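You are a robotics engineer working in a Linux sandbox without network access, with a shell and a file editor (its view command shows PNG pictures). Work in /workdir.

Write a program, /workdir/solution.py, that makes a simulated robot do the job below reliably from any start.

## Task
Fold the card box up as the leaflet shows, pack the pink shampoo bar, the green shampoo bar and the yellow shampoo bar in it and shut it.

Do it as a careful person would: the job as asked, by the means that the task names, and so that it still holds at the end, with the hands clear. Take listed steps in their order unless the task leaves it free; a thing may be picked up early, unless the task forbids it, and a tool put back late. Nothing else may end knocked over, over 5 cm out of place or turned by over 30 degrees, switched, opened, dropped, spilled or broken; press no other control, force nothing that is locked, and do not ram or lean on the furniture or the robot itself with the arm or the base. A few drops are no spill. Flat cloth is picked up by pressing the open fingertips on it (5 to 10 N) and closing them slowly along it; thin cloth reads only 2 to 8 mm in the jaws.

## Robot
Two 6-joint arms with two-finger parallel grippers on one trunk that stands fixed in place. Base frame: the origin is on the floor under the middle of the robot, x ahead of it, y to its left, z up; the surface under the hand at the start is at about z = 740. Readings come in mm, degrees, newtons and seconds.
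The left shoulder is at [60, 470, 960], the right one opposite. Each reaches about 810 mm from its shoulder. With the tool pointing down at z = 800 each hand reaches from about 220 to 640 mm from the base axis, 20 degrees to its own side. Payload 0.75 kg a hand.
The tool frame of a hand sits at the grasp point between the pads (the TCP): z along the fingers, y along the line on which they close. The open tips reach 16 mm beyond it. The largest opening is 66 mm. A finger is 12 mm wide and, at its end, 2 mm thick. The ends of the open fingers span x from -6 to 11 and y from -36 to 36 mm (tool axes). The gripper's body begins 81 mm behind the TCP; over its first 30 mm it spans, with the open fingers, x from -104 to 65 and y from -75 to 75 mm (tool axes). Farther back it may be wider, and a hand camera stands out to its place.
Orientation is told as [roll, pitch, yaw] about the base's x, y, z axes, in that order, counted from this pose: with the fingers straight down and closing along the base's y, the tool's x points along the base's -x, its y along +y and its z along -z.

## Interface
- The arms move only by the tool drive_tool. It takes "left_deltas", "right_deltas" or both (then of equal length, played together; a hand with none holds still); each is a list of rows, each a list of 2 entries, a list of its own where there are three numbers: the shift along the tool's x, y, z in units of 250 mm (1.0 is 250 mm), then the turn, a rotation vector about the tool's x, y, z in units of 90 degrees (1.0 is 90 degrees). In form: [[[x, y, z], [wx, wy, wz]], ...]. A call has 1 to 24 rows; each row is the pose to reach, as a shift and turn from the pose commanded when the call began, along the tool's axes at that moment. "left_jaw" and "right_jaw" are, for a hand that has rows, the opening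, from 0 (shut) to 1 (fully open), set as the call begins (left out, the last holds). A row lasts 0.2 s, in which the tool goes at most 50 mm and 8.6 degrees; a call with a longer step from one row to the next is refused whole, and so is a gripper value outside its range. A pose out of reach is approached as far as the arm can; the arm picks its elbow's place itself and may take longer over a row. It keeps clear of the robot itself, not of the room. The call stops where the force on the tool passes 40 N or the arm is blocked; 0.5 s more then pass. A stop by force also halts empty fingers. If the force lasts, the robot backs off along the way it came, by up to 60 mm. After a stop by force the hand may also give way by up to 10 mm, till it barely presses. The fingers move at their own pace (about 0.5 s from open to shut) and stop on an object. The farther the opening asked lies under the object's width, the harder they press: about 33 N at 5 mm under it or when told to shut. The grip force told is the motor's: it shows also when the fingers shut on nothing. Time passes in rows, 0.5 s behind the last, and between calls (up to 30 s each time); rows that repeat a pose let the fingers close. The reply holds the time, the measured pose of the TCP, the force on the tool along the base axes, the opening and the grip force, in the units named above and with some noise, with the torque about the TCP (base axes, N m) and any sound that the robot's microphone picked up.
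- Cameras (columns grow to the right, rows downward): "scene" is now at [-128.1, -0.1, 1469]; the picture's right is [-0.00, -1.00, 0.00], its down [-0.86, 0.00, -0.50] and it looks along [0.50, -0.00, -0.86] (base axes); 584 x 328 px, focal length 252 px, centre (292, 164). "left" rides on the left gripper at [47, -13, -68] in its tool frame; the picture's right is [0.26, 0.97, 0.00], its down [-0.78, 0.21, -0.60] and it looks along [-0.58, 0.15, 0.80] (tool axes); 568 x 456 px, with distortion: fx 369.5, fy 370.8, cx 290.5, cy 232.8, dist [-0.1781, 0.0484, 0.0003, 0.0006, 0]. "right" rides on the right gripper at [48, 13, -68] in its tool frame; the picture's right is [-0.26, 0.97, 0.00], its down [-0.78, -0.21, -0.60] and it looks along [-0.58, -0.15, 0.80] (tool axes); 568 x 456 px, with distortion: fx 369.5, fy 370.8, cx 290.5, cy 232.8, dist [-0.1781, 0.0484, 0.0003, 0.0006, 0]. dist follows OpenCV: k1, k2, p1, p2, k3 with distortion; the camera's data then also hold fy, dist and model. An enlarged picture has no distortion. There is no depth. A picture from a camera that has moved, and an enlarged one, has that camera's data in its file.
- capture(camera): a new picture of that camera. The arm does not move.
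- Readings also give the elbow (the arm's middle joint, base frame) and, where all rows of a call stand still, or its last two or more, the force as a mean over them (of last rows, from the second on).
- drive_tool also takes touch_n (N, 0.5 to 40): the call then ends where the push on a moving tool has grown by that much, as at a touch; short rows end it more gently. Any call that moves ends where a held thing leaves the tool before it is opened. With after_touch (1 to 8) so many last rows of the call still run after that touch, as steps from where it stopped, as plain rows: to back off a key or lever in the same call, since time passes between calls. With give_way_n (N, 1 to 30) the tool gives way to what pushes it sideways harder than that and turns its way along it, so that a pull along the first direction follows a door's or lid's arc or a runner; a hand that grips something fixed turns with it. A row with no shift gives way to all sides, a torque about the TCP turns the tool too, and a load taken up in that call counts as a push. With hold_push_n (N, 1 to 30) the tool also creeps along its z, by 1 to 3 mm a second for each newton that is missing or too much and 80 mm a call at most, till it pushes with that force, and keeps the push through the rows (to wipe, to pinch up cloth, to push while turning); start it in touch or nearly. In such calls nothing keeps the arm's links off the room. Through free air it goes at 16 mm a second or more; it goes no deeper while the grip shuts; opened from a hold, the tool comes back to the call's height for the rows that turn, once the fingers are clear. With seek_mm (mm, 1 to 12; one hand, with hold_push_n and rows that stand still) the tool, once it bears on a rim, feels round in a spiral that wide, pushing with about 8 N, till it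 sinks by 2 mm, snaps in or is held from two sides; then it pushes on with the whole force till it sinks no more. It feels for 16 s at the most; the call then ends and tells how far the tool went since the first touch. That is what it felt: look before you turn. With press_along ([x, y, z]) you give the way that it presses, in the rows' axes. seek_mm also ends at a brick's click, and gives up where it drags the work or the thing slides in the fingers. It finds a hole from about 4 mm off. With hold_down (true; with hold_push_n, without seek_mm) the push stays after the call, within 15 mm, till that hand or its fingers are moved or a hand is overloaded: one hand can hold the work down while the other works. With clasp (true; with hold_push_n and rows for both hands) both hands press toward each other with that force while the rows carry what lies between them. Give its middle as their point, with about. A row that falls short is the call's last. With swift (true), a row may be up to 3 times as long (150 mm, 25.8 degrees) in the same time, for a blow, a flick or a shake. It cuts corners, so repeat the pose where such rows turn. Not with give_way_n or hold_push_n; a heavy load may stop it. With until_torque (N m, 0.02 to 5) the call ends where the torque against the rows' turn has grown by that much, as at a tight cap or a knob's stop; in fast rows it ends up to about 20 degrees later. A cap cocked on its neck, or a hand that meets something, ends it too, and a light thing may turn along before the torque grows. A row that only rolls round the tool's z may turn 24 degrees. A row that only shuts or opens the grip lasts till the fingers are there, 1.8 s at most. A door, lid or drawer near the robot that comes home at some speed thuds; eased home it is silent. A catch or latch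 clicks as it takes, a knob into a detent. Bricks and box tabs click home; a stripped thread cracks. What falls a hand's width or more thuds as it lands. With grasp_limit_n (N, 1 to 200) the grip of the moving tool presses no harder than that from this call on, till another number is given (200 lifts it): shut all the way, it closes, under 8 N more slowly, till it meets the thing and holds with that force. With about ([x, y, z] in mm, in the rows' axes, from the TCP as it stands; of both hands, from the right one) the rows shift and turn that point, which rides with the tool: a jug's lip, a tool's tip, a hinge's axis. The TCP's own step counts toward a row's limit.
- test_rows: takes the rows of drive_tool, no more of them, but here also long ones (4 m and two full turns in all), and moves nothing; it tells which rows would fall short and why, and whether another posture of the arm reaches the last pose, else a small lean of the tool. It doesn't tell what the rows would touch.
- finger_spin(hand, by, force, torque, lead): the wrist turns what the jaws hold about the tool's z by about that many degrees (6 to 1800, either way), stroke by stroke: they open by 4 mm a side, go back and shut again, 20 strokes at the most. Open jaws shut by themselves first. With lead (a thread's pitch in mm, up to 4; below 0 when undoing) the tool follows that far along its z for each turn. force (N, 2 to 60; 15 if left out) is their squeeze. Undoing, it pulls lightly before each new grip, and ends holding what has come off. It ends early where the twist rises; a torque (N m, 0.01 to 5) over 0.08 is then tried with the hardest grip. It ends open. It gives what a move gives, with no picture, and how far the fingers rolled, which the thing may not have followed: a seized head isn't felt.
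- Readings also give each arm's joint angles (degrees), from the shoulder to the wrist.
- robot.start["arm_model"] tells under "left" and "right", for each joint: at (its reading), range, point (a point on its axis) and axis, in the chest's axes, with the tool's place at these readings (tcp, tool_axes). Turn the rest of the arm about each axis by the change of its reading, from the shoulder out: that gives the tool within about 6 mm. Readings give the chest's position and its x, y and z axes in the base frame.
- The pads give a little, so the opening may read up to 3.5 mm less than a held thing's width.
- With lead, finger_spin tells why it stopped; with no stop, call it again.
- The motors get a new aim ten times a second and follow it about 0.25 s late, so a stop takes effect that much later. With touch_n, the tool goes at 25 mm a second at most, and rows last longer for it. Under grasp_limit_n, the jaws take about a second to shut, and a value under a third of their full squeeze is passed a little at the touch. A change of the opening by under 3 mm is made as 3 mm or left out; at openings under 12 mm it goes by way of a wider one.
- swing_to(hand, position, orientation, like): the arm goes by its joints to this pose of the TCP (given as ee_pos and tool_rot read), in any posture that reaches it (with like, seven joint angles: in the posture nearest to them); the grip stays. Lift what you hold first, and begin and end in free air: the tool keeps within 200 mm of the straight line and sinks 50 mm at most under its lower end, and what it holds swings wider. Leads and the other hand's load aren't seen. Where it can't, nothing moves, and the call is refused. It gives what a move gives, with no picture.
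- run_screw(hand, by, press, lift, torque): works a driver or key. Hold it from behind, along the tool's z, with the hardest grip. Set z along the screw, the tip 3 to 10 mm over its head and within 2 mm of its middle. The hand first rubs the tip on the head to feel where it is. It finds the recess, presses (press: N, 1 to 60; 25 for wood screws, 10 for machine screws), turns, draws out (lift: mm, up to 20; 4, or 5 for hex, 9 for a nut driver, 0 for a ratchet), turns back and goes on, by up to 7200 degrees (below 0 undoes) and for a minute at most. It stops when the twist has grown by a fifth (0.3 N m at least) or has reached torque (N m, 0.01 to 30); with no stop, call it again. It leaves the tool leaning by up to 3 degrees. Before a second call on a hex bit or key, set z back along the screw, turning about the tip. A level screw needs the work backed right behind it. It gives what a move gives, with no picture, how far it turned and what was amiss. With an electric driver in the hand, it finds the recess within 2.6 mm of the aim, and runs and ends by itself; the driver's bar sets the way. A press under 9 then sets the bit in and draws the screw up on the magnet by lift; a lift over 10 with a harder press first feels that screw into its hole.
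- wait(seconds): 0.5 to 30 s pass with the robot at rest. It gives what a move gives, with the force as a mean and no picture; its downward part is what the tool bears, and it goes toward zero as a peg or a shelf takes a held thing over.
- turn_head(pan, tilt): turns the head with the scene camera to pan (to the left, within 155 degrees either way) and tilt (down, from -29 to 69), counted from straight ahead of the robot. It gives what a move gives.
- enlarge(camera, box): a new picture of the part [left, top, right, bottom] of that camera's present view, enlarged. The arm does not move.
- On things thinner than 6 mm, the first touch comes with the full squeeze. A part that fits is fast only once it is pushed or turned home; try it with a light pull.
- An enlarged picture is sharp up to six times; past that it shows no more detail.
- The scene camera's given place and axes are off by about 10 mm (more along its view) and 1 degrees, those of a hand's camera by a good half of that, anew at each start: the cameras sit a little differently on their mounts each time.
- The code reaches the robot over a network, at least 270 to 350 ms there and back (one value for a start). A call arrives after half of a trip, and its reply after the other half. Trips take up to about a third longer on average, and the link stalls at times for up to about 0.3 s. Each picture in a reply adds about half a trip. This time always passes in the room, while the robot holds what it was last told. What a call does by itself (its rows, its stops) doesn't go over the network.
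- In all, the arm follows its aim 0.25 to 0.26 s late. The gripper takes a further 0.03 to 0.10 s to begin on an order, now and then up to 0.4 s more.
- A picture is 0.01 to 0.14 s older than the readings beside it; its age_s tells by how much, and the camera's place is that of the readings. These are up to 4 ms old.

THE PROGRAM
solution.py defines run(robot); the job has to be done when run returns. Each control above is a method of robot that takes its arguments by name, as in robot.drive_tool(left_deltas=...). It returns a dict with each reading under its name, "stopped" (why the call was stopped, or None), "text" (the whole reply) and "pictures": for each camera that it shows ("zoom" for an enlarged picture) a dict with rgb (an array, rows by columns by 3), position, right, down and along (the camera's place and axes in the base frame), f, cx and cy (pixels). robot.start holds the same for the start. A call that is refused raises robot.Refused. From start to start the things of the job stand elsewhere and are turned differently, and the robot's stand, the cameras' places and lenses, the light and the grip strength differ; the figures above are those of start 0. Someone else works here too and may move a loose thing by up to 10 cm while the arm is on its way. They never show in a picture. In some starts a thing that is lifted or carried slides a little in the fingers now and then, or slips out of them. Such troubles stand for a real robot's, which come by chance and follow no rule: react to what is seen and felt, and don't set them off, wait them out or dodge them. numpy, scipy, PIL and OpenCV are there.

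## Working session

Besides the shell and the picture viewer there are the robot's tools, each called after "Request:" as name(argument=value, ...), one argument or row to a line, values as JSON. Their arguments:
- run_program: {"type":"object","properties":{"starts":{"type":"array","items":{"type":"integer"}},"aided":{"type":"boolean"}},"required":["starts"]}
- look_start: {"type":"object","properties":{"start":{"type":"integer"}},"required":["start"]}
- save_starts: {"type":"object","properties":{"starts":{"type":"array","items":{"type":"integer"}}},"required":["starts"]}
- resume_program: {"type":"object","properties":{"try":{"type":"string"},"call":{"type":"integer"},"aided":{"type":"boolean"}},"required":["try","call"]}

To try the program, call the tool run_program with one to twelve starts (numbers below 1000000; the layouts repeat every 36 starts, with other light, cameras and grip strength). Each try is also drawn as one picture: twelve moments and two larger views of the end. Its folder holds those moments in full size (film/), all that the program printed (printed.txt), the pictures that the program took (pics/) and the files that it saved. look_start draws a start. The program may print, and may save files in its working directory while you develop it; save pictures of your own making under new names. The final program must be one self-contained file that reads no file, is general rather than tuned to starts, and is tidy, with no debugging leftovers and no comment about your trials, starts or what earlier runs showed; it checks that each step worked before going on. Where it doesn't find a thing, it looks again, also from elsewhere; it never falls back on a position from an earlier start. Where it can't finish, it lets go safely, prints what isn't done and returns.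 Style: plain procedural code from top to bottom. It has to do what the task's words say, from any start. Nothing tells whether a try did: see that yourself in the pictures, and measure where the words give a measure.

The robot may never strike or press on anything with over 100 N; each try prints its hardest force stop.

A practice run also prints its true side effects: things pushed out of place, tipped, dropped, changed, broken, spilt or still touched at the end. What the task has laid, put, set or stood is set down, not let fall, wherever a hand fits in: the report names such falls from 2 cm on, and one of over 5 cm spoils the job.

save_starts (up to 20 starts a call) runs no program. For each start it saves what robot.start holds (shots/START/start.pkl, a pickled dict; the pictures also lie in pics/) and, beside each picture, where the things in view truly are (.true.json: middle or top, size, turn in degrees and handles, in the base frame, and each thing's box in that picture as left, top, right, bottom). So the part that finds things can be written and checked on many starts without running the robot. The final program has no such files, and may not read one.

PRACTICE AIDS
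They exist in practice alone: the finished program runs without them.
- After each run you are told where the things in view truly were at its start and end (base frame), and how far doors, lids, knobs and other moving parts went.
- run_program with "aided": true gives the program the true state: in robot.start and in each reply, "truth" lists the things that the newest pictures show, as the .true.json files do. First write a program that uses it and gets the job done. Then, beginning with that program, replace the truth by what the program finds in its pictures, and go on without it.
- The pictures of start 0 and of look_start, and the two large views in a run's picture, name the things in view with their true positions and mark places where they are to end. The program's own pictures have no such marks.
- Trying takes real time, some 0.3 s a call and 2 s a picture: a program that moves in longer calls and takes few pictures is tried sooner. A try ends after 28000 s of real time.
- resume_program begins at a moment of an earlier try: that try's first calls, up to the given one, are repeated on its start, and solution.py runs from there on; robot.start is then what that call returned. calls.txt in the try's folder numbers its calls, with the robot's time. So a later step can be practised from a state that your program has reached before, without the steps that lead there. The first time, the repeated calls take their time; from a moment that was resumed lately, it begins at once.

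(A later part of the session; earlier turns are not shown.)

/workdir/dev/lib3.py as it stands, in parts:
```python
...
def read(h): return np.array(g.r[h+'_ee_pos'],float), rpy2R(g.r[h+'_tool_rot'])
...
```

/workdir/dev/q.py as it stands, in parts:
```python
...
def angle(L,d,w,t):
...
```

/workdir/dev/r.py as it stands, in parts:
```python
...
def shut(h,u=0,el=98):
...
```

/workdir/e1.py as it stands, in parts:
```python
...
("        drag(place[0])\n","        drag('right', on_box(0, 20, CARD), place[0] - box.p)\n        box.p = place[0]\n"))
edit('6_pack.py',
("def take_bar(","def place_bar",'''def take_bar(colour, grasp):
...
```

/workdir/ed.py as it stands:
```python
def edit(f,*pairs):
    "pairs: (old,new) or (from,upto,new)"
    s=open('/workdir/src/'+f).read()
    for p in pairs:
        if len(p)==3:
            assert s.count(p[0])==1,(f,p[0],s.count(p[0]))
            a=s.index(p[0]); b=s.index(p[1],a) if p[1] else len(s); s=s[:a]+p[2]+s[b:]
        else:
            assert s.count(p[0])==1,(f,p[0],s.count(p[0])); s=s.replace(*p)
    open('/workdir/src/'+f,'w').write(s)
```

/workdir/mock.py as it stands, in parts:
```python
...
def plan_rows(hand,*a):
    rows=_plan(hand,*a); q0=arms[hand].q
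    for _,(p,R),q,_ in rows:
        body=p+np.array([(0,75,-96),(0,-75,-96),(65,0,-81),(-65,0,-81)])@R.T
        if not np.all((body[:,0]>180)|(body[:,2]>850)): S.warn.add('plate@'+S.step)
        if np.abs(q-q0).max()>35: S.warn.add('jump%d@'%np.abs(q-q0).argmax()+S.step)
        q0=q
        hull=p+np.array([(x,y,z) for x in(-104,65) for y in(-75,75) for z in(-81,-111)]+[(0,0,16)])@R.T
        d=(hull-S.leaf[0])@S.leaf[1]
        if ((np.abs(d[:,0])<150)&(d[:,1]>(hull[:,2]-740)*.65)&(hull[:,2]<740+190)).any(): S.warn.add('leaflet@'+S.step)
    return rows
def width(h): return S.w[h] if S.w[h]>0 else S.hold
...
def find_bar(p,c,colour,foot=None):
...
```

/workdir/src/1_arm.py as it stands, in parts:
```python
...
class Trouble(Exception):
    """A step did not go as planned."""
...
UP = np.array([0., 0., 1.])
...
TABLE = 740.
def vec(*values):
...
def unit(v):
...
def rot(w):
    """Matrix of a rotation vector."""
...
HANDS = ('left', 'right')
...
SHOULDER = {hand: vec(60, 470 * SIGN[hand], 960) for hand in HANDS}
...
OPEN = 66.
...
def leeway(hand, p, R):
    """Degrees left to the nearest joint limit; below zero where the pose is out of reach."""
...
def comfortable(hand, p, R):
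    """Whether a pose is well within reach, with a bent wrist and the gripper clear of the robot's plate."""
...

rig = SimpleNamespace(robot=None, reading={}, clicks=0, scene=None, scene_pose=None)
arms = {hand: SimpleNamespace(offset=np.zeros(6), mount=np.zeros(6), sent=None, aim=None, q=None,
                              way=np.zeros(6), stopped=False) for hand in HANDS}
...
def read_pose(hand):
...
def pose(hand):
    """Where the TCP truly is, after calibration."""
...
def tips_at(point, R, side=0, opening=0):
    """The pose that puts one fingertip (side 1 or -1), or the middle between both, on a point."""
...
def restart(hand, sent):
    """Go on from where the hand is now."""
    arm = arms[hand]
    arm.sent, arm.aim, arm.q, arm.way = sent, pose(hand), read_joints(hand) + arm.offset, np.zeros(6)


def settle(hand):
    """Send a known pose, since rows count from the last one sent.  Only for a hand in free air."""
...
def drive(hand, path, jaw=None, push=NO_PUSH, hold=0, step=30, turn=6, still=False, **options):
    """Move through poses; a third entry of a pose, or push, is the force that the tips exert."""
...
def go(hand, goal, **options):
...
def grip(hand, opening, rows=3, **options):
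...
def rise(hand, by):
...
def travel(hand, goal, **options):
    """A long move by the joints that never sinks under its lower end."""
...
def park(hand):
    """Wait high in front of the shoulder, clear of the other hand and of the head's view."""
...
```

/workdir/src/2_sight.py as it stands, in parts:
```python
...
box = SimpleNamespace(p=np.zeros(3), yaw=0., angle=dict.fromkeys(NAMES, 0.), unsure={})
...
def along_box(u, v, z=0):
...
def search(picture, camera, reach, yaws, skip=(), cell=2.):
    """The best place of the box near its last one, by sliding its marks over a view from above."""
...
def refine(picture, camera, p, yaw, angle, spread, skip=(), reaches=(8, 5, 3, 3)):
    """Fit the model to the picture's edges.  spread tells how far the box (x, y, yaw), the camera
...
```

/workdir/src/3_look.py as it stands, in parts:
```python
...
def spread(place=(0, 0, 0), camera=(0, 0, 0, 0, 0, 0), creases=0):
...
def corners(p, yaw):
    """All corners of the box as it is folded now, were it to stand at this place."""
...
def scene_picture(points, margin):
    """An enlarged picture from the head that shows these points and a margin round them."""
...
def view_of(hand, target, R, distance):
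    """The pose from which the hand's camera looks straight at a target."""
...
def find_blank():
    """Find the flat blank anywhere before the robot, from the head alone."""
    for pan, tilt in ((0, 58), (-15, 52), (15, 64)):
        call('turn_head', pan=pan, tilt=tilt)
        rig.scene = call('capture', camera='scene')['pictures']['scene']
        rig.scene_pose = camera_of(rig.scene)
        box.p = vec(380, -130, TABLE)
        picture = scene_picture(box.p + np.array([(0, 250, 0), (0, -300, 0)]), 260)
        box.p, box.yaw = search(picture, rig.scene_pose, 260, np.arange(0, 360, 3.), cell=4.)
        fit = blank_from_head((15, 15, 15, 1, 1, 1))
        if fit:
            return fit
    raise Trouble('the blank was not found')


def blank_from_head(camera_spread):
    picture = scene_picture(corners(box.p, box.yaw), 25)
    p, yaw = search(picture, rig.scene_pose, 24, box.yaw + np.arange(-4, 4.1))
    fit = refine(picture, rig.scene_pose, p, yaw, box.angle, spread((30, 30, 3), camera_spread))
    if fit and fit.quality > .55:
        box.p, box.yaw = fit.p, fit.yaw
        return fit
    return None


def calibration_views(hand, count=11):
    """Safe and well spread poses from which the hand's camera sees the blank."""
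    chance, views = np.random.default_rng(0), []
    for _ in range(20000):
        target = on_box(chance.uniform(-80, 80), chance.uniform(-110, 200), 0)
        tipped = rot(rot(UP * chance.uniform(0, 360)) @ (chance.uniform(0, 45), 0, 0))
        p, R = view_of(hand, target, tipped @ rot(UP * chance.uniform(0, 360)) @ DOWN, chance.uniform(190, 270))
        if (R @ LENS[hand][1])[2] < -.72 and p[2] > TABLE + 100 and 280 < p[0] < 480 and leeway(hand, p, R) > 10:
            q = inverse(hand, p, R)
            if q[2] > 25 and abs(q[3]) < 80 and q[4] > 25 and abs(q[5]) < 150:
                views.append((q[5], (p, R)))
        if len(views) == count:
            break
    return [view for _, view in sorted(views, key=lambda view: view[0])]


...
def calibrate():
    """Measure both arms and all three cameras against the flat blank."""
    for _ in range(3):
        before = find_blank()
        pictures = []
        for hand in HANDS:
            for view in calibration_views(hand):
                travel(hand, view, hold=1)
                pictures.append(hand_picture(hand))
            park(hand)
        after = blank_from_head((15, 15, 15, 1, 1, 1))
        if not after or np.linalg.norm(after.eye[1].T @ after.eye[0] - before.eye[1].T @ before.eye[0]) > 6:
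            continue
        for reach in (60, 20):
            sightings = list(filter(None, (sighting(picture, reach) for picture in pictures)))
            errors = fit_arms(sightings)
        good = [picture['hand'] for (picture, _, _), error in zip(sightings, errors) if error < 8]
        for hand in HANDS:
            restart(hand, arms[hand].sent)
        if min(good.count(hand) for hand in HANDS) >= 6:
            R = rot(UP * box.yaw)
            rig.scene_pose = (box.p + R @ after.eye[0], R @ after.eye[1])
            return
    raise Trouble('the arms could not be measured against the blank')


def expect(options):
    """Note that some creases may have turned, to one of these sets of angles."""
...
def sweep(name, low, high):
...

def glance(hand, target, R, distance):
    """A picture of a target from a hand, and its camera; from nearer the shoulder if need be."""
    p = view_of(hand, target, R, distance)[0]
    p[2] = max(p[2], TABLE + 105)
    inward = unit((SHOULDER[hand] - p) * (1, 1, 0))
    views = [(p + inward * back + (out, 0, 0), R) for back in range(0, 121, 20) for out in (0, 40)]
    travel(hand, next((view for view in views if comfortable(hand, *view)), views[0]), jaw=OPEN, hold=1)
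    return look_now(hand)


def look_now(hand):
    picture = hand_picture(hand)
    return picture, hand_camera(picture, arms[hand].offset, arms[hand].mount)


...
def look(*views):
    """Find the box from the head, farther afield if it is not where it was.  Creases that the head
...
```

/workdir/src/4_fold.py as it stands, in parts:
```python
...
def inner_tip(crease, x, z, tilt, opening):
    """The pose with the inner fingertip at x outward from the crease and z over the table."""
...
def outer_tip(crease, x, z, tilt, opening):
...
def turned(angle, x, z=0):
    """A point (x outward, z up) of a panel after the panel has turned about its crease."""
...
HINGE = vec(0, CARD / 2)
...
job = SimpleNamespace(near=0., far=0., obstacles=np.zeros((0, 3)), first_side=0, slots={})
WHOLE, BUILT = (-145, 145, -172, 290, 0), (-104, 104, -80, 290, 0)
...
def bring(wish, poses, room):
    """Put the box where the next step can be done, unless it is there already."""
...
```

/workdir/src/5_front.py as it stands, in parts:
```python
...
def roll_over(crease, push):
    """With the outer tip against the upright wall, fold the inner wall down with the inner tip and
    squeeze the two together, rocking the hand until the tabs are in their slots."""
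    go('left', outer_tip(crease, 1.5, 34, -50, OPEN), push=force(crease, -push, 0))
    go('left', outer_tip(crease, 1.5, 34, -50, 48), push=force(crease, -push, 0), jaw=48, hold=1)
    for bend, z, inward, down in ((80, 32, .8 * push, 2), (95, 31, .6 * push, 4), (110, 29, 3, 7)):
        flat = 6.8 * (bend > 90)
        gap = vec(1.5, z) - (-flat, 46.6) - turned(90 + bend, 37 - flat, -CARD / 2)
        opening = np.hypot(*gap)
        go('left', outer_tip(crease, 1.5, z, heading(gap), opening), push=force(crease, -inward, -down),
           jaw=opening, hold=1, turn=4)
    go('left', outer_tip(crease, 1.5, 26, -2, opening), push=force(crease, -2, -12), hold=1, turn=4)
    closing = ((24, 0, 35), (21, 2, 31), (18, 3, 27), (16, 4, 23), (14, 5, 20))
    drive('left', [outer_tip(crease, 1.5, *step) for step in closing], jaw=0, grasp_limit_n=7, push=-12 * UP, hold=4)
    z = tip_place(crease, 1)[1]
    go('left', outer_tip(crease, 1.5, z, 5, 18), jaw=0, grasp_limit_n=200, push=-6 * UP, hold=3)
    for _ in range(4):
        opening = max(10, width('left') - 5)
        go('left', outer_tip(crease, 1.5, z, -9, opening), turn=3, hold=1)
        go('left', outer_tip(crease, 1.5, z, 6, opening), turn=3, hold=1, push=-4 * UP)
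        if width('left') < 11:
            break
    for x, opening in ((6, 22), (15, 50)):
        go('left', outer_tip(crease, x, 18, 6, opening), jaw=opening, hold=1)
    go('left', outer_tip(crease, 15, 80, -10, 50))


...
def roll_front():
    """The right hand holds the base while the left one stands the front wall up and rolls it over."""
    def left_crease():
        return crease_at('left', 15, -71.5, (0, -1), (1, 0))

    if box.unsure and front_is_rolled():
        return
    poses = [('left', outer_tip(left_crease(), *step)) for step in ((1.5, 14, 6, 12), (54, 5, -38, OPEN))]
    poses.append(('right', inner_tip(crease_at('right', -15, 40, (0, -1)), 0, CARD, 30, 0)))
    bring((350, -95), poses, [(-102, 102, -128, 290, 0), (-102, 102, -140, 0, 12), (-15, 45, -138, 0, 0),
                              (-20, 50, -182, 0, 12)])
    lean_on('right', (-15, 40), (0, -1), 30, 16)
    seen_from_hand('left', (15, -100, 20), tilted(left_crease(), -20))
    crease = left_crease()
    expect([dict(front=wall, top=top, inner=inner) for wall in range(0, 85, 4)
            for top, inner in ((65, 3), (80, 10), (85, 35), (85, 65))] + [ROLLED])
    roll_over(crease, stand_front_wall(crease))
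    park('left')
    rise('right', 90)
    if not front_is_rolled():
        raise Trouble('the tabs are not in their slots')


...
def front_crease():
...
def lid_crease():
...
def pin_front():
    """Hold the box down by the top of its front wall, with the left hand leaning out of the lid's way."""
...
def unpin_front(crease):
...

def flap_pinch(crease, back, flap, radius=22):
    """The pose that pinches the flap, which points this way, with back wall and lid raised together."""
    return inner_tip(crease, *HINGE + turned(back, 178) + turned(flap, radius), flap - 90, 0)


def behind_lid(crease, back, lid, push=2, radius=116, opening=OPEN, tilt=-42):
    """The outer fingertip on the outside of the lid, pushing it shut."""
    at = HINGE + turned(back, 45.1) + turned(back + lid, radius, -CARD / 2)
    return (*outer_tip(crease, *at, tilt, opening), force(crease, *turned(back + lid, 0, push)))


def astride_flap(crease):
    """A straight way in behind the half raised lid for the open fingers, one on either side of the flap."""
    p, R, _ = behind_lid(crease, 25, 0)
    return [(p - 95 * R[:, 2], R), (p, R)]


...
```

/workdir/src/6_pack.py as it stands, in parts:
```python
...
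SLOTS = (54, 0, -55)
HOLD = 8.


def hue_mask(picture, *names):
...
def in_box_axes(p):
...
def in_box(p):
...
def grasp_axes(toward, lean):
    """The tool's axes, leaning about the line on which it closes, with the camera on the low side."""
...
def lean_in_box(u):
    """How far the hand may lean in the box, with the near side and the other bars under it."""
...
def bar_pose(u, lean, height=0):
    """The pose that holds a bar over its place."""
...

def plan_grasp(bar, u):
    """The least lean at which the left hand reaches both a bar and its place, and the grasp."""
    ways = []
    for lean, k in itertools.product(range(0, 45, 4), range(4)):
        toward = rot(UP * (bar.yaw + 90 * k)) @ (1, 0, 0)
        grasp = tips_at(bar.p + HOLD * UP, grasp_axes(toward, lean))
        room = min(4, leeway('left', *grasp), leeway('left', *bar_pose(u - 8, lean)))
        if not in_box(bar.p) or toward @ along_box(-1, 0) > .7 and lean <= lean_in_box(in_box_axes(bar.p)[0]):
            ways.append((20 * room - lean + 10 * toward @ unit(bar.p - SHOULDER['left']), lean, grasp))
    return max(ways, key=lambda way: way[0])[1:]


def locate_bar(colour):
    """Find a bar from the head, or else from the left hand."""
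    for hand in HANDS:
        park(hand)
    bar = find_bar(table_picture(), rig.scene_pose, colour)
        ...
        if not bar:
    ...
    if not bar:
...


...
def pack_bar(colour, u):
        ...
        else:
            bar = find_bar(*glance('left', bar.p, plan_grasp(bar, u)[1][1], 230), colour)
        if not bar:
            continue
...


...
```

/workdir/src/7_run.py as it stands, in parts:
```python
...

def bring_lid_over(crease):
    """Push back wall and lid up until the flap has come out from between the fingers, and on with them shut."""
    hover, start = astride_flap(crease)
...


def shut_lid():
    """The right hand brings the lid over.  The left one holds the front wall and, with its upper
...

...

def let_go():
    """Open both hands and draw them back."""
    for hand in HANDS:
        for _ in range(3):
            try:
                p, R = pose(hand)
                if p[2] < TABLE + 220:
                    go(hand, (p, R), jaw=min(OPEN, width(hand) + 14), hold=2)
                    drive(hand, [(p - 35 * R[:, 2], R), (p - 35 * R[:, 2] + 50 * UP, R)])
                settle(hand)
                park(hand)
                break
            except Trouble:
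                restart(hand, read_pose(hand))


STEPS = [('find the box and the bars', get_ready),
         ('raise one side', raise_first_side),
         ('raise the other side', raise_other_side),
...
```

```bash
cd /workdir; export OMP_NUM_THREADS=1 OPENBLAS_NUM_THREADS=1; sed -n 60,100p mock.py; python3 - <<'E'
from ed import edit
edit('5_front.py',
('def flap_pinch(','def behind_lid(','''def flap_pinch(crease, back, flap, radius=22, lid=0):
    """The pose that pinches the flap, which points this way, with the back wall at an angle."""
    at = HINGE + turned(back, 45.1) + turned(back + lid, 133) + turned(flap, radius)
    return inner_tip(crease, *at, flap - 90, 0)


'''),
('def astride_flap(',None,'''def astride_flap(crease, angle):
    """A straight way in behind a lid at this angle for the open fingers, one on either side of the flap."""
    p, R, _ = behind_lid(crease, angle - 12, 0)
    return [(p - 95 * R[:, 2], R), (p, R)]


def raise_back_wall():
    """Bend the flap, lift the lid by it and push the back wall upright.  It springs half way back,
    which leaves the box open for packing."""
    poses = [('right', flap_pinch(lid_crease(), 0, 40)), ('right', flap_pinch(lid_crease(), 70, 130)),
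             ('right', behind_lid(lid_crease(), 90, 80, 0, 80, 0, -46)[:2]),
             ('left', outer_tip(front_crease(), 0, 48, -29, 9))]
    poses += [('left', bar_pose(u, lean)) for u, lean in zip(SLOTS, (14, 26, 32))]
    bring((max(330, job.near + 70), -60), poses, [BUILT, (-40, 40, -100, 0, 12)])
    back, lid = box.angle['back'], box.angle['lid']
    if back > 28:
        return
    pin, crease, flap = pin_front(), lid_crease(), back + lid + box.angle['flap']
    expect([dict(back=a, lid=b) for a in range(0, 60, 3) for b in (0, 6, 15, 27)])
    expect(sweep('flap', 30, 80))
    travel('right', flap_pinch(crease, back, flap, 80, lid), jaw=34, grasp_limit_n=200)
    go('right', flap_pinch(crease, back, flap, lid=lid))
    grip('right', 0, 4)
    if width('right') < 1:
        raise Trouble('the flap was missed')
    drive('right', [flap_pinch(crease, back, a) for a in np.linspace(flap, back + 104, 8)[1:]], hold=8)
    go('right', flap_pinch(crease, back, back + 80))
    drive('right', [flap_pinch(crease, a, 60 + a) for a in np.linspace(back, 70, 9)], hold=10)
    drive('right', [flap_pinch(crease, 55, 112), flap_pinch(crease, 36, 93)])
    grip('right', OPEN)
    rise('right', 45)
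    upright = [behind_lid(crease, a, 10) for a in range(30, 91, 10)] + [behind_lid(crease, 90, 15)]
    drive('right', astride_flap(crease, 28) + upright, hold=10)
    drive('right', [behind_lid(crease, a, 5) for a in range(80, 29, -10)] + astride_flap(crease, 37)[::-1])
    unpin_front(pin)
    park('left')
    look()
    if box.angle['back'] < 24:
        raise Trouble('the back wall did not rise')
'''),
("for step in ((1.5, 14, 6, 12), (54, 5, -38, OPEN))]","for step in ((1.5, 6, 6, 22), (54, 5, -38, OPEN))]"),
("go('left', outer_tip(crease, x, 18, 6, opening), jaw=opening, hold=1)","go('left', outer_tip(crease, x, 18, 6 - opening / 12, opening), jaw=opening, hold=1)"),
)
edit('7_run.py',
('def bring_lid_over(','def shut_lid(','''def bring_lid_over(crease, back, lid):
    """Push back wall and lid up until the flap has come out from between the fingers, and on with
    them shut.  A lid that leans over the box already is pushed low down, to stand the wall up first."""
    if back + lid < 75:
        hover, start = astride_flap(crease, np.clip(back + lid, 30, 38))
        travel('right', hover, jaw=OPEN, grasp_limit_n=200)
        path = [(a, 10, 2, 116) for a in range(30, 91, 12)] + [(90, 20, 2, 116), (90, 30, 2, 108), (90, 40, 2, 92)]
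        drive('right', [start] + [behind_lid(crease, *step) for step in path], hold=1)
        drive('right', [behind_lid(crease, 90, 40, 2, 88, opening, -46) for opening in (44, 22, 0)], jaw=0, hold=1)
    else:
        p, R, _ = behind_lid(crease, back, lid - 10, 0, 35, 0, -46)
        travel('right', (p - 80 * R[:, 2], R), jaw=0, grasp_limit_n=200)
        drive('right', [behind_lid(crease, a, 45, 3, 35, 0, -46) for a in np.linspace(back - 10, 90, 6)], hold=1)
    drive('right', [behind_lid(crease, 90, a, 2, 80, 0, -46) for a in (50, 57, 63)], hold=1)


'''),
("    bring_lid_over(crease)\n","    bring_lid_over(crease, box.angle['back'], box.angle['lid'])\n"),
('def let_go(','STEPS =','''def let_go():
    """Open both hands and draw them back, first the one that moved last while the other still holds."""
    for hand in sorted(HANDS, key=lambda hand: hand != rig.last):
        for _ in range(3):
            try:
                p, R = pose(hand)
                if p[2] < TABLE + 220:
                    go(hand, (p, R), jaw=min(OPEN, width(hand) + 14), hold=2)
                    go(hand, (p - 35 * R[:, 2], R))
                    go(hand, (p - 35 * R[:, 2] + 50 * UP, R), jaw=OPEN, hold=2)
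                settle(hand)
                park(hand)
                break
            except Trouble:
                restart(hand, read_pose(hand))


'''))
edit('1_arm.py',
("clicks=0, scene=None","clicks=0, last=None, scene=None"),
("    arm = arms[hand]\n    rows = plan_rows(","    arm, rig.last = arms[hand], hand\n    rows = plan_rows("))
edit('3_look.py',
('def blank_from_head(','def calibration_views(','''def blank_from_head():
    """Fit the flat blank and the head's camera to each other."""
    picture = scene_picture(corners(box.p, box.yaw), 25)
    places = [search(picture, rig.scene_pose, 24, box.yaw + np.arange(-4, 4.1)), (box.p, box.yaw)]
    fits = [refine(picture, rig.scene_pose, *place, box.angle, spread((30, 30, 3), (15, 15, 15, 1, 1, 1)))
            for place in places]
    fit = max(filter(None, fits), key=lambda fit: fit.quality, default=None)
    if not fit or fit.quality < .55:
        return None
    box.p, box.yaw = fit.p, fit.yaw
    place_head(fit)
    return fit


def place_head(fit):
    R = rot(UP * box.yaw)
    rig.scene_pose = (box.p + R @ fit.eye[0], R @ fit.eye[1])


'''),
("fit = blank_from_head((15, 15, 15, 1, 1, 1))","fit = blank_from_head()"),
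("after = blank_from_head((15, 15, 15, 1, 1, 1))","after = blank_from_head()"),
("""            R = rot(UP * box.yaw)
            rig.scene_pose = (box.p + R @ after.eye[0], R @ after.eye[1])
            return
""","""            return place_head(after)
"""),
('def glance(','def look_now(','''def glance(hand, target, R, distance):
    return look_from(hand, view_of(hand, target, R, distance)[0], R)


def look_from(hand, p, R):
    """A picture from a hand, and its camera; from higher up or nearer the shoulder if need be."""
    p = vec(*p[:2], max(p[2], TABLE + 105))
    inward = unit((SHOULDER[hand] - p) * (1, 1, 0))
    views = [(p + inward * back + (out, 0, 0), R) for back in range(0, 121, 20) for out in (0, 40)]
    travel(hand, next((view for view in views if comfortable(hand, *view)), views[0]), jaw=OPEN, hold=1)
    return look_now(hand)


'''))
edit('6_pack.py',
('def plan_grasp(','def locate_bar(','''def off_the_table(p, R):
    """How deep the hand would reach into the room beyond the board, where a low shelf stands."""
    x, y, z = (p + HULL @ R.T).T
    return np.min([x - 510, y - job.obstacles[:, 1].max() - 15, TABLE + 145 - z], axis=0).max(initial=0)


def plan_grasp(bar, u):
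    """The least lean at which the left hand reaches both a bar and its place, and the grasp."""
    ways = []
    for lean, k in itertools.product(range(0, 45, 4), range(4)):
        toward = rot(UP * (bar.yaw + 90 * k)) @ (1, 0, 0)
        grasp = tips_at(bar.p + HOLD * UP, grasp_axes(toward, lean))
        room = min(4, leeway('left', *grasp), leeway('left', *bar_pose(u - 8, lean)))
        merit = 20 * room - lean + 10 * toward @ unit(bar.p - SHOULDER['left']) - 5 * off_the_table(*grasp)
        if not in_box(bar.p) or toward @ along_box(-1, 0) > .7 and lean <= lean_in_box(in_box_axes(bar.p)[0]):
            ways.append((merit, lean, grasp))
    return max(ways, key=lambda way: way[0])[1:]


'''),
("HOLD = 8.\n","HOLD = 8.\nHULL = np.array(list(itertools.product(np.linspace(-104, 100, 7), np.linspace(-75, 75, 5), (-68, -111))))\n"),
("""            bar = find_bar(*glance('left', bar.p, plan_grasp(bar, u)[1][1], 230), colour)
""","""            p, R = plan_grasp(bar, u)[1]
            bar = find_bar(*look_from('left', p - 100 * R[:, 2], R), colour)
"""))
E
```

```text
  read_joints=lambda h:arms[h].q,scene_picture=lambda *a:None,seen_from_head=observe,look_now=lambda h:(None,None))
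for s in (map(int,sys.argv[1:]) if sys.argv[1:] else range(36)):
    T,B=things(s); b=T['card box']; S.w=dict(left=66,right=66); S.hold=2; S.t=0; S.warn=set(); S.out=[]; S.step=''
    box.p,box.yaw,box.angle,box.unsure=vec(*b['centre'][:2],TABLE),b['yaw']%360,dict.fromkeys(NAMES,0.),{}
    for h in HANDS:
        a=arms[h]; a.aim=a.sent=(SHOULDER[h]+(250,0,70),DOWN); a.q=inverse(h,*a.aim)
    S.bars={c:SimpleNamespace(p=vec(*t['centre'][:2],748),yaw=t['yaw']) for c,t in zip(COLOURS,B)}
    P=np.array([t['centre'] for t in B]); d=T.get('drying board') or dict(centre=P.mean(0),yaw=heading(P[0]-P[2])+90,size=things(0)[0]['drying board']['size']); y,x=np.mgrid[-d['size'][1]/2:d['size'][1]/2+1:6,-d['size'][0]/2:d['size'][0]/2+1:6]
    job.obstacles=np.vstack([np.c_[x.ravel(),y.ravel(),0*x.ravel()]@rot(UP*d['yaw']).T+(*d['centre'][:2],748)]+[k.p+BAR[1::2]@rot(UP*k.yaw).T+8*UP for k in S.bars.values()]); job.slots={}
    x=corners(box.p,box.yaw)[:,0]; job.near,job.far=x.min(),max(512,x.max()+12)
    lf=T.get('box leaflet'); S.leaf=(vec(lf['centre'][0]-60,lf['centre'][1],0) if lf else vec(9e3,0,0),np.array([[0,1,0],[1,0,0],[0,0,1.]]))
    start='%d,%d,%d near %d far %d'%(*box.p[:2],box.yaw-180,job.near,job.far)
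    try:
        for k,(what,step) in list(enumerate(STEPS))[1:]:
            S.step=str(k); S.out.append('|'); step()
        r='OK'
    except Trouble as e:
        r='FAIL %s %s'%(e,[f.name for f in traceback.extract_tb(e.__traceback__)[1:]])
    print(s,start,' '.join(S.out),r,*sorted(S.warn),flush=True)
```

```bash
cd /workdir; export OMP_NUM_THREADS=1 OPENBLAS_NUM_THREADS=1; python3 - <<'E'
from ed import edit
edit('6_pack.py',("""    return np.min([x - 510, y - job.obstacles[:, 1].max() - 15, TABLE + 145 - z], axis=0).max(initial=0)
""","""    end = max(310, job.obstacles[:, 1].max() + 15)
    return np.min([x - 510, y - end, TABLE + 145 - z], axis=0).max(initial=0)
"""))
edit('3_look.py',("            return place_head(after)\n","            place_head(after)\n            return\n"))
s=open('mock.py').read()
s=s.replace("        d=(hull-S.leaf[0])","""        x,y,z=(p+np.vstack([HULL,[(0,36,16),(0,-36,16)]])@R.T).T; ys=332+50*max(0,np.ceil((S.ymax+15-332)/50)); dd=np.min([x-535,y-ys,862-z],axis=0).max()
        if dd>-12: S.shelf=max(S.shelf,dd)
        d=(hull-S.leaf[0])""").replace("    start='%d","    S.ymax=job.obstacles[:,1].max(); S.shelf=-99\n    start='%d").replace("r,*sorted(S.warn)","r,'shelf %d'%S.shelf if S.shelf>-99 else '',*sorted(S.warn)")
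open('mock.py','w').write(s)
E
timeout 570 python3 mock.py
```

```text
0 381,-84,2 near 237 far 536 | drag 340,-219 | 400,-220,0 | . | . | 350,-90,0 | 370,-120,0 | 410,-90,0 | 380,-110,0 | 330,-60,0 | l0 l4 l24 | OK 
1 337,-182,-3 near 192 far 512 | | 390,-220,-10 | 370,-220,0 | . | 330,-100,0 | 370,-120,0 | 410,-90,0 | 380,-110,0 | 330,-60,0 | l0 l4 l24 | OK 
2 352,-143,5 near 203 far 512 | drag 341,-219 | 390,-220,-10 | 370,-220,0 | . | 350,-90,0 | 370,-120,0 | 410,-90,0 | 380,-110,0 | 330,-60,0 | l0 l4 l24 | OK 
3 372,-110,-26 near 156 far 556 | drag 331,-217 | 400,-220,0 | . | . | 350,-90,0 | 370,-120,0 | 410,-90,0 | 380,-110,0 | 330,-60,0 | l0 l4 l24 | OK 
4 409,-84,22 near 239 far 625 | drag 347,-218 | 400,-220,0 | . | . | 350,-90,0 | 370,-120,0 | 410,-90,0 | 380,-110,0 | 330,-60,0 | l0 l4 l24 | OK 
5 345,-258,33 near 167 far 589 | drag 370,-216 | 370,-220,0 | . | . | 300,-110,0 | 370,-120,0 | 410,-90,0 | 380,-110,0 | 330,-60,0 | l0 l4 l24 | OK 
6 305,-66,-34 near 70 far 512 | drag 318,-216 | 390,-220,-10 | 370,-220,0 | . | 350,-90,0 | 370,-120,0 | 410,-90,0 | 380,-110,0 | 330,-60,0 | l0 l4 l24 | OK 
7 339,-206,-20 near 140 far 518 | | 390,-220,-10 | 370,-220,0 | . | 350,-90,0 | 370,-120,0 | 410,-90,0 | 380,-110,0 | 330,-60,0 | l20 l4 l24 | OK 
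8 400,9,-8 near 241 far 565 | drag 337,-219 | 400,-220,0 | . | . | 350,-90,0 | 370,-120,0 | 410,-90,0 | 380,-110,0 | 330,-60,0 | l0 l4 l24 | OK 
9 318,-173,-4 near 171 far 512 | drag 338,-219 | 390,-220,-10 | 370,-220,0 | . | 350,-90,0 | 370,-120,0 | 410,-90,0 | 380,-110,0 | 330,-60,0 | l0 l4 l24 | OK 
10 337,-142,12 near 178 far 521 | drag 344,-219 | 390,-220,-10 | 370,-220,0 | . | 350,-90,0 | 370,-120,0 | 410,-90,0 | 380,-110,0 | 330,-60,0 | l0 l4 l24 | OK 
11 411,-40,19 near 244 far 618 | drag 346,-218 | 400,-220,0 | . | . | 350,-90,0 | 370,-120,0 | 410,-90,0 | 380,-110,0 | 330,-60,0 | l0 l4 l36 | OK 
12 361,-182,156 near 189 far 583 | drag 348,-181 | 370,-220,0 | . | . | 350,-90,0 | 370,-120,0 | 410,-90,0 | 380,-110,0 | 330,-60,0 | l0 l4 l36 | OK 
13 353,-141,-30 near 127 far 539 | drag 330,-217 | 400,-220,0 | . | . | 350,-90,0 | 370,-120,0 | 410,-90,0 | 380,-110,0 | 330,-60,0 | l0 l4 l36 | OK 
14 378,-183,-13 near 201 far 550 | drag 335,-219 | 400,-220,0 | . | . | 350,-90,0 | 370,-120,0 | 410,-90,0 | 380,-110,0 | 330,-60,0 | l0 l4 l24 | OK 
15 452,-86,30 near 277 far 689 | drag 330,-157 | 440,-220,0 | 370,-220,0 | . | 350,-90,0 | 370,-120,0 | 420,-90,0 | 380,-110,0 | 350,-60,0 | l0 l12 l32 | OK  jump5@1
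16 399,-133,-12 near 226 far 569 | drag 335,-219 | 400,-220,0 | . | . | 350,-90,0 | 370,-120,0 | 410,-90,0 | 380,-110,0 | 330,-60,0 | l0 l4 l24 | OK 
17 323,-81,-170 near 157 far 512 | drag 336,-180 | 370,-220,0 | . | . | 350,-90,0 | 370,-120,0 | 410,-90,0 | 380,-110,0 | 330,-60,0 | l0 l4 l36 | OK 
18 357,-114,-14 near 177 far 530 | drag 335,-219 | 400,-220,0 | . | . | 350,-90,0 | 370,-120,0 | 410,-90,0 | 380,-110,0 | 330,-60,0 | l0 l4 l24 | OK 
19 419,-299,-2 near 275 far 574 | drag 339,-269 | 430,-250,0 | 350,-250,0 | 340,-250,0 | 320,-90,10!71 | 370,-160,-10 | 420,-160,0 | . | 330,-70,0!64 | l0 l12 l32 | OK  jump5@5
20 332,-37,39 near 152 far 587 | drag 302,-105 | 400,-220,0 | . | . | 350,-90,0 | 370,-120,0 | 410,-90,0 | 380,-110,0 | 330,-60,0 | l0 l4 l24 | OK  jump5@1
21 367,-77,-27 near 148 far 551 | drag 330,-217 | 400,-220,0 | . | . | 350,-90,0 | 370,-120,0 | 410,-90,0 | 380,-110,0 | 330,-60,0 | l0 l4 l36 | OK 
22 275,-122,-3 near 130 far 512 | drag 338,-219 | 390,-220,-10 | 370,-220,0 | . | 350,-90,0 | 370,-120,0 | 410,-90,0 | 380,-110,0 | 330,-60,0 | l0 l4 l24 | OK 
23 339,-200,-22 near 134 far 520 | | 390,-220,-10 | 370,-220,0 | . | 350,-90,0 | 370,-120,0 | 410,-90,0 | 380,-110,0 | 330,-60,0 | l0 l4 l24 | OK 
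24 344,-198,1 near 201 far 512 | | 390,-220,-10 | 370,-220,0 | . | 350,-90,0 | 370,-120,0 | 410,-90,0 | 380,-110,0 | 330,-60,0 | l0 l4 l36 | OK 
25 290,-9,-16 near 103 far 512 | drag 334,-219 | 390,-220,-10 | 370,-220,0 | . | 350,-90,0 | 370,-120,0 | 410,-90,0 | 380,-110,0 | 330,-60,0 | l0 l4 l24 | OK 
26 374,-177,160 near 206 far 584 | drag 346,-181 | 370,-220,0 | . | . | 350,-90,0 | 370,-120,0 | 410,-90,0 | 380,-110,0 | 330,-60,0 | l0 l4 l24 | OK 
27 398,-26,8 near 244 far 568 | drag 342,-219 | 400,-220,0 | . | . | 350,-90,0 | 370,-120,0 | 410,-90,0 | 380,-110,0 | 330,-60,0 | l0 l4 l24 | OK 
28 438,-121,1 near 295 far 592 | drag 340,-219 | 450,-220,0 | 370,-220,0 | . | 350,-90,0 | 370,-120,0 | 410,-90,10 | 380,-110,0 | 360,-60,0 | l0 l16 l32 | OK shelf -8
29 387,-220,14 near 225 far 578 | drag 344,-219 | 400,-220,0 | . | . | 310,-110,0 | 370,-120,0 | 410,-90,0 | 380,-110,0 | 330,-70,0 | l0 l12 l32 | OK 
30 292,-107,-35 near 55 far 512 | drag 318,-216 | 390,-220,-10 | 370,-220,0 | . | 350,-90,0 | 370,-120,0 | 410,-90,0 | 380,-110,0 | 330,-60,0 | l0 l4 l24 | OK 
31 314,-134,2 near 170 far 512 | drag 340,-219 | 390,-220,-10 | 370,-220,0 | . | 330,-100,0 | 370,-120,0 | 410,-90,0 | 380,-110,0 | 330,-60,0 | l0 l12 drag 582,106 l24 | OK 
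32 301,-228,-1 near 158 far 512 | drag 339,-219 | 390,-220,-10 | 370,-220,0 | . | 330,-100,0 | 370,-120,0 | 410,-90,0 | 380,-110,0 | 330,-60,0 | l0 l4 l24 | OK 
33 424,-173,-22 near 219 far 605 | drag 332,-218 | 400,-220,0 | . | . | 350,-90,0 | 370,-120,0 | 410,-90,0 | 380,-110,0 | 330,-60,0 | l0 l4 l32 | OK 
34 406,-108,21 near 237 far 619 | drag 347,-218 | 400,-220,0 | . | . | 350,-90,0 | 370,-120,0 | 410,-90,0 | 380,-110,0 | 330,-60,0 | l0 l4 l36 | OK 
35 316,-56,-20 near 117 far 512 | drag 333,-218 | 390,-220,-10 | 370,-220,0 | . | 350,-90,0 | 370,-120,0 | 410,-90,0 | 380,-110,0 | 330,-60,0 | l0 l4 l24 | OK 
```

```bash
cd /workdir; export OMP_NUM_THREADS=1 OPENBLAS_NUM_THREADS=1; python3 - <<'E'
from ed import edit
edit('6_pack.py',("TABLE + 145 - z","TABLE + 125 - z"))
E
timeout 570 python3 mock.py 11 12 13 17 21 24 34 28 | sed 's/.*| l/l/'; python3 build.py dev tries=5; python3 -c "import ast;ast.parse(open('solution.py').read())"
```

```text
l0 l4 l24 | OK 
l0 l4 l24 | OK 
l0 l4 l24 | OK 
l0 l4 l24 | OK 
l0 l4 l24 | OK 
l0 l4 l24 | OK 
l0 l4 l24 | OK 
l0 l16 l32 | OK shelf -8
1957 lines
```

Request:
run_program(
  starts=[17,26,13,14,16,18,20,21,24,25,27,35],
  aided=true,
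)

```text
start 17: the program ran to its end; ended at 1752 s after 781 calls; force stops 1, the hardest at 55 N; side effects: none; picture: runs/086_start17/film.png
truly, at the start (base frame, mm): card box middle [323.0, -81.0, 741.0], turned 10.0 degrees; shampoo bar middle [601.0, 309.0, 759.0], turned 120.0 degrees; card box inside top [323.0, -80.0, 743.0], turned 10.0 degrees; shampoo bar middle [519.0, 272.0, 759.0], turned 106.0 degrees; shampoo bar middle [437.0, 236.0, 759.0], turned 117.0 degrees; drying board middle [519.0, 272.0, 744.0], turned 114.0 degrees; card box back wall middle [307.0, 11.0, 741.0], turned to -0.0 degrees (shut 90.0, open 0.0); card box right side middle [440.0, -61.0, 741.0], turned to 0.0 degrees (shut 90.0, open 0.0); card box right back ear middle [424.0, 32.0, 741.0], turned to 0.0 degrees (shut 90.0, open 0.0); card box front wall middle [340.0, -174.0, 741.0], turned to -0.0 degrees (shut 90.0, open 0.0); card box left side middle [206.0, -102.0, 741.0], turned to 0.0 degrees (shut 90.0, open 0.0); card box wall top middle [344.0, -200.0, 741.0], turned to -0.0 degrees (shut 90.0, open 0.0); card box right front ear middle [457.0, -156.0, 741.0], turned to -0.0 degrees (shut 90.0, open 0.0); card box lid middle [291.0, 99.0, 741.0], turned to 0.0 degrees (shut 90.0, open 0.0); card box inner wall middle [348.0, -225.0, 741.0], turned to 0.0 degrees (shut 90.0, open 0.0); card box right lid wing middle [398.0, 121.0, 741.0], turned to 0.0 degrees (shut 90.0, open 0.0)
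truly, at the end (base frame, mm): card box middle [333.0, -54.0, 741.0], turned -179.0 degrees; shampoo bar middle [389.0, -53.0, 754.0], turned 91.0 degrees; card box inside top [333.0, -56.0, 743.0], turned -179.0 degrees; shampoo bar middle [333.0, -53.0, 754.0], turned 91.0 degrees; shampoo bar middle [279.0, -53.0, 754.0], turned -179.0 degrees; drying board middle [519.0, 272.0, 744.0], turned 114.0 degrees; card box back wall middle [335.0, -127.0, 764.0], turned to 87.4 degrees (shut 90.0, open 0.0); card box right back ear middle [263.0, -124.0, 764.0], turned to 90.3 degrees (shut 90.0, open 0.0)
truly, parts that move: card box back wall turns from 90 (shut) to 0 (open) degrees: -0 at the start, -0.7 to 91.1 on the way, 87.4 at the end; card box right side turns from 90 (shut) to 0 (open) degrees: 0 at the start, 0 to 146.6 on the way, 89.7 at the end; card box right back ear turns from 90 (shut) to 0 (open) degrees: 0 at the start, -37 to 160.7 on the way, 90.3 at the end; card box front wall turns from 90 (shut) to 0 (open) degrees: -0 at the start, -8.2 to 90.8 on the way, 89.4 at the end; card box left side turns from 90 (shut) to 0 (open) degrees: 0 at the start, 0 to 146.6 on the way, 89.7 at the end; card box wall top turns from 90 (shut) to 0 (open) degrees: -0 at the start, -0.2 to 118.1 on the way, 92.3 at the end; card box right front ear turns from 90 (shut) to 0 (open) degrees: -0 at the start, -23.4 to 155.6 on the way, 89.6 at the end; card box lid turns from 90 (shut) to 0 (open) degrees: 0 at the start, -1.1 to 94.1 on the way, 94.1 at the end
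Trying to fold the ears in: the right hand was stopped: stopped in row 1 (right hand): the force on the tool passed its limit at 55 N (the readings are from after the stop); the commanded pose is now the measured one.
The box is folded, packed and shut.

start 26: the program ran to its end; ended at 1641 s after 732 calls; force stops 1, the hardest at 44 N; side effects: none; picture: runs/086_start26/film.png
truly, at the start (base frame, mm): card box middle [374.0, -177.0, 741.0], turned -20.0 degrees; shampoo bar middle [335.0, 283.0, 759.0], turned -87.0 degrees; card box inside top [374.0, -175.0, 743.0], turned -20.0 degrees; shampoo bar middle [425.0, 279.0, 759.0], turned -101.0 degrees; shampoo bar middle [515.0, 274.0, 759.0], turned -90.0 degrees; drying board middle [425.0, 279.0, 744.0], turned -93.0 degrees; card box left back ear middle [294.0, -48.0, 741.0], turned to 0.0 degrees (shut 90.0, open 0.0); card box back wall middle [406.0, -88.0, 741.0], turned to -0.0 degrees (shut 90.0, open 0.0); card box left side middle [262.0, -137.0, 741.0], turned to 0.0 degrees (shut 90.0, open 0.0); card box left lid wing middle [334.0, 35.0, 741.0], turned to 0.0 degrees (shut 90.0, open 0.0); card box lid middle [436.0, -4.0, 741.0], turned to 0.0 degrees (shut 90.0, open 0.0); card box left front ear middle [229.0, -228.0, 741.0], turned to -0.0 degrees (shut 90.0, open 0.0); card box front wall middle [342.0, -266.0, 741.0], turned to -0.0 degrees (shut 90.0, open 0.0); card box right back ear middle [517.0, -129.0, 741.0], turned to 0.0 degrees (shut 90.0, open 0.0); card box right side middle [486.0, -217.0, 741.0], turned to 0.0 degrees (shut 90.0, open 0.0); card box wall top middle [333.0, -290.0, 741.0], turned to -0.0 degrees (shut 90.0, open 0.0)
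truly, at the end (base frame, mm): card box middle [338.0, -54.0, 741.0], turned 179.0 degrees; shampoo bar middle [287.0, -52.0, 754.0], turned -91.0 degrees; card box inside top [338.0, -56.0, 743.0], turned 179.0 degrees; shampoo bar middle [340.0, -52.0, 754.0], turned -90.0 degrees; shampoo bar middle [395.0, -52.0, 754.0], turned -91.0 degrees; drying board middle [425.0, 279.0, 744.0], turned -93.0 degrees; card box back wall middle [337.0, -126.0, 764.0], turned to 87.4 degrees (shut 90.0, open 0.0); card box right back ear middle [266.0, -121.0, 764.0], turned to 89.4 degrees (shut 90.0, open 0.0)
truly, parts that move: card box left back ear turns from 90 (shut) to 0 (open) degrees: 0 at the start, -21.3 to 161.9 on the way, 89.4 at the end; card box back wall turns from 90 (shut) to 0 (open) degrees: -0 at the start, -0.7 to 90.8 on the way, 87.4 at the end; card box left side turns from 90 (shut) to 0 (open) degrees: 0 at the start, 0 to 145.6 on the way, 89.8 at the end; card box left lid wing turns from 90 (shut) to 0 (open) degrees: 0 at the start, 0 to 164.6 on the way, 96.7 at the end; card box lid turns from 90 (shut) to 0 (open) degrees: 0 at the start, -0.2 to 95.4 on the way, 95.4 at the end; card box left front ear turns from 90 (shut) to 0 (open) degrees: -0 at the start, -21 to 155.6 on the way, 89.6 at the end; card box front wall turns from 90 (shut) to 0 (open) degrees: -0 at the start, -2.4 to 90.9 on the way, 89.4 at the end; card box right back ear turns from 90 (shut) to 0 (open) degrees: 0 at the start, -36.7 to 160.6 on the way, 89.4 at the end
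Trying to shut the lid: the right hand was stopped: stopped in row 1 (right hand): the force on the tool passed its limit at 44 N (the readings are from after the stop); the commanded pose is now the measured one.
The box is folded, packed and shut.

start 13: the program ran to its end; ended at 1607 s after 725 calls; force stops 0; side effects: none; picture: runs/086_start13/film.png
truly, at the start (base frame, mm): card box middle [353.0, -141.0, 741.0], turned 150.0 degrees; shampoo bar middle [577.0, 248.0, 759.0], turned 120.0 degrees; card box inside top [352.0, -143.0, 743.0], turned 150.0 degrees; shampoo bar middle [495.0, 212.0, 759.0], turned 106.0 degrees; shampoo bar middle [413.0, 175.0, 759.0], turned 117.0 degrees; card box right side middle [250.0, -82.0, 741.0], turned to 0.0 degrees (shut 90.0, open 0.0); card box right front ear middle [299.0, 2.0, 741.0], turned to -0.0 degrees (shut 90.0, open 0.0); card box right back ear middle [203.0, -163.0, 741.0], turned to 0.0 degrees (shut 90.0, open 0.0); drying board middle [495.0, 212.0, 744.0], turned 114.0 degrees; card box front wall middle [401.0, -60.0, 741.0], turned to -0.0 degrees (shut 90.0, open 0.0); card box back wall middle [306.0, -223.0, 741.0], turned to -0.0 degrees (shut 90.0, open 0.0); card box wall top middle [414.0, -38.0, 741.0], turned to -0.0 degrees (shut 90.0, open 0.0); card box inner wall middle [426.0, -16.0, 741.0], turned to -0.0 degrees (shut 90.0, open 0.0); card box right lid wing middle [166.0, -248.0, 741.0], turned to 0.0 degrees (shut 90.0, open 0.0); card box lid middle [261.0, -300.0, 741.0], turned to -0.0 degrees (shut 90.0, open 0.0); card box left side middle [456.0, -201.0, 741.0], turned to 0.0 degrees (shut 90.0, open 0.0)
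truly, at the end (base frame, mm): card box middle [333.0, -52.0, 741.0], turned -177.0 degrees; shampoo bar middle [387.0, -50.0, 754.0], turned 93.0 degrees; card box inside top [333.0, -53.0, 743.0], turned -177.0 degrees; shampoo bar middle [332.0, -51.0, 754.0], turned 93.0 degrees; shampoo bar middle [278.0, -51.0, 754.0], turned -177.0 degrees; drying board middle [495.0, 212.0, 744.0], turned 114.0 degrees; card box back wall middle [336.0, -124.0, 764.0], turned to 87.4 degrees (shut 90.0, open 0.0); card box right back ear middle [266.0, -124.0, 763.0], turned to 89.4 degrees (shut 90.0, open 0.0)
truly, parts that move: card box right side turns from 90 (shut) to 0 (open) degrees: 0 at the start, 0 to 151.7 on the way, 91 at the end; card box right front ear turns from 90 (shut) to 0 (open) degrees: -0 at the start, -42.4 to 155.3 on the way, 89.6 at the end; card box right back ear turns from 90 (shut) to 0 (open) degrees: 0 at the start, -42.9 to 162 on the way, 89.4 at the end; card box front wall turns from 90 (shut) to 0 (open) degrees: -0 at the start, -1.7 to 91 on the way, 89.3 at the end; card box back wall turns from 90 (shut) to 0 (open) degrees: -0 at the start, -0.7 to 90.9 on the way, 87.4 at the end; card box wall top turns from 90 (shut) to 0 (open) degrees: -0 at the start, -0.2 to 118.9 on the way, 90.1 at the end; card box inner wall turns from 90 (shut) to 0 (open) degrees: -0 at the start, -1.3 to 109.3 on the way, 89 at the end; card box right lid wing turns from 90 (shut) to 0 (open) degrees: 0 at the start, 0 to 157.9 on the way, 93 at the end
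The box is folded, packed and shut.

start 14: the program ran to its end; ended at 2113 s after 958 calls; force stops 0; side effects: none; picture: runs/086_start14/film.png
truly, at the start (base frame, mm): card box middle [378.0, -183.0, 741.0], turned 167.0 degrees; shampoo bar middle [586.0, 194.0, 759.0], turned 118.0 degrees; card box inside top [378.0, -184.0, 743.0], turned 167.0 degrees; shampoo bar middle [502.0, 161.0, 759.0], turned 104.0 degrees; shampoo bar middle [418.0, 128.0, 759.0], turned 115.0 degrees; drying board middle [502.0, 161.0, 744.0], turned 112.0 degrees; card box inner wall middle [411.0, -41.0, 741.0], turned to -0.0 degrees (shut 90.0, open 0.0); card box right side middle [262.0, -156.0, 741.0], turned to -0.0 degrees (shut 90.0, open 0.0); card box right front ear middle [284.0, -61.0, 741.0], turned to -0.0 degrees (shut 90.0, open 0.0); card box wall top middle [405.0, -65.0, 741.0], turned to -0.0 degrees (shut 90.0, open 0.0); card box front wall middle [399.0, -91.0, 741.0], turned to -0.0 degrees (shut 90.0, open 0.0); card box right back ear middle [241.0, -247.0, 741.0], turned to 0.0 degrees (shut 90.0, open 0.0); card box back wall middle [357.0, -274.0, 741.0], turned to -0.0 degrees (shut 90.0, open 0.0); card box left side middle [494.0, -209.0, 741.0], turned to 0.0 degrees (shut 90.0, open 0.0); card box right lid wing middle [230.0, -339.0, 741.0], turned to 0.0 degrees (shut 90.0, open 0.0); card box lid middle [337.0, -361.0, 741.0], turned to -0.0 degrees (shut 90.0, open 0.0)
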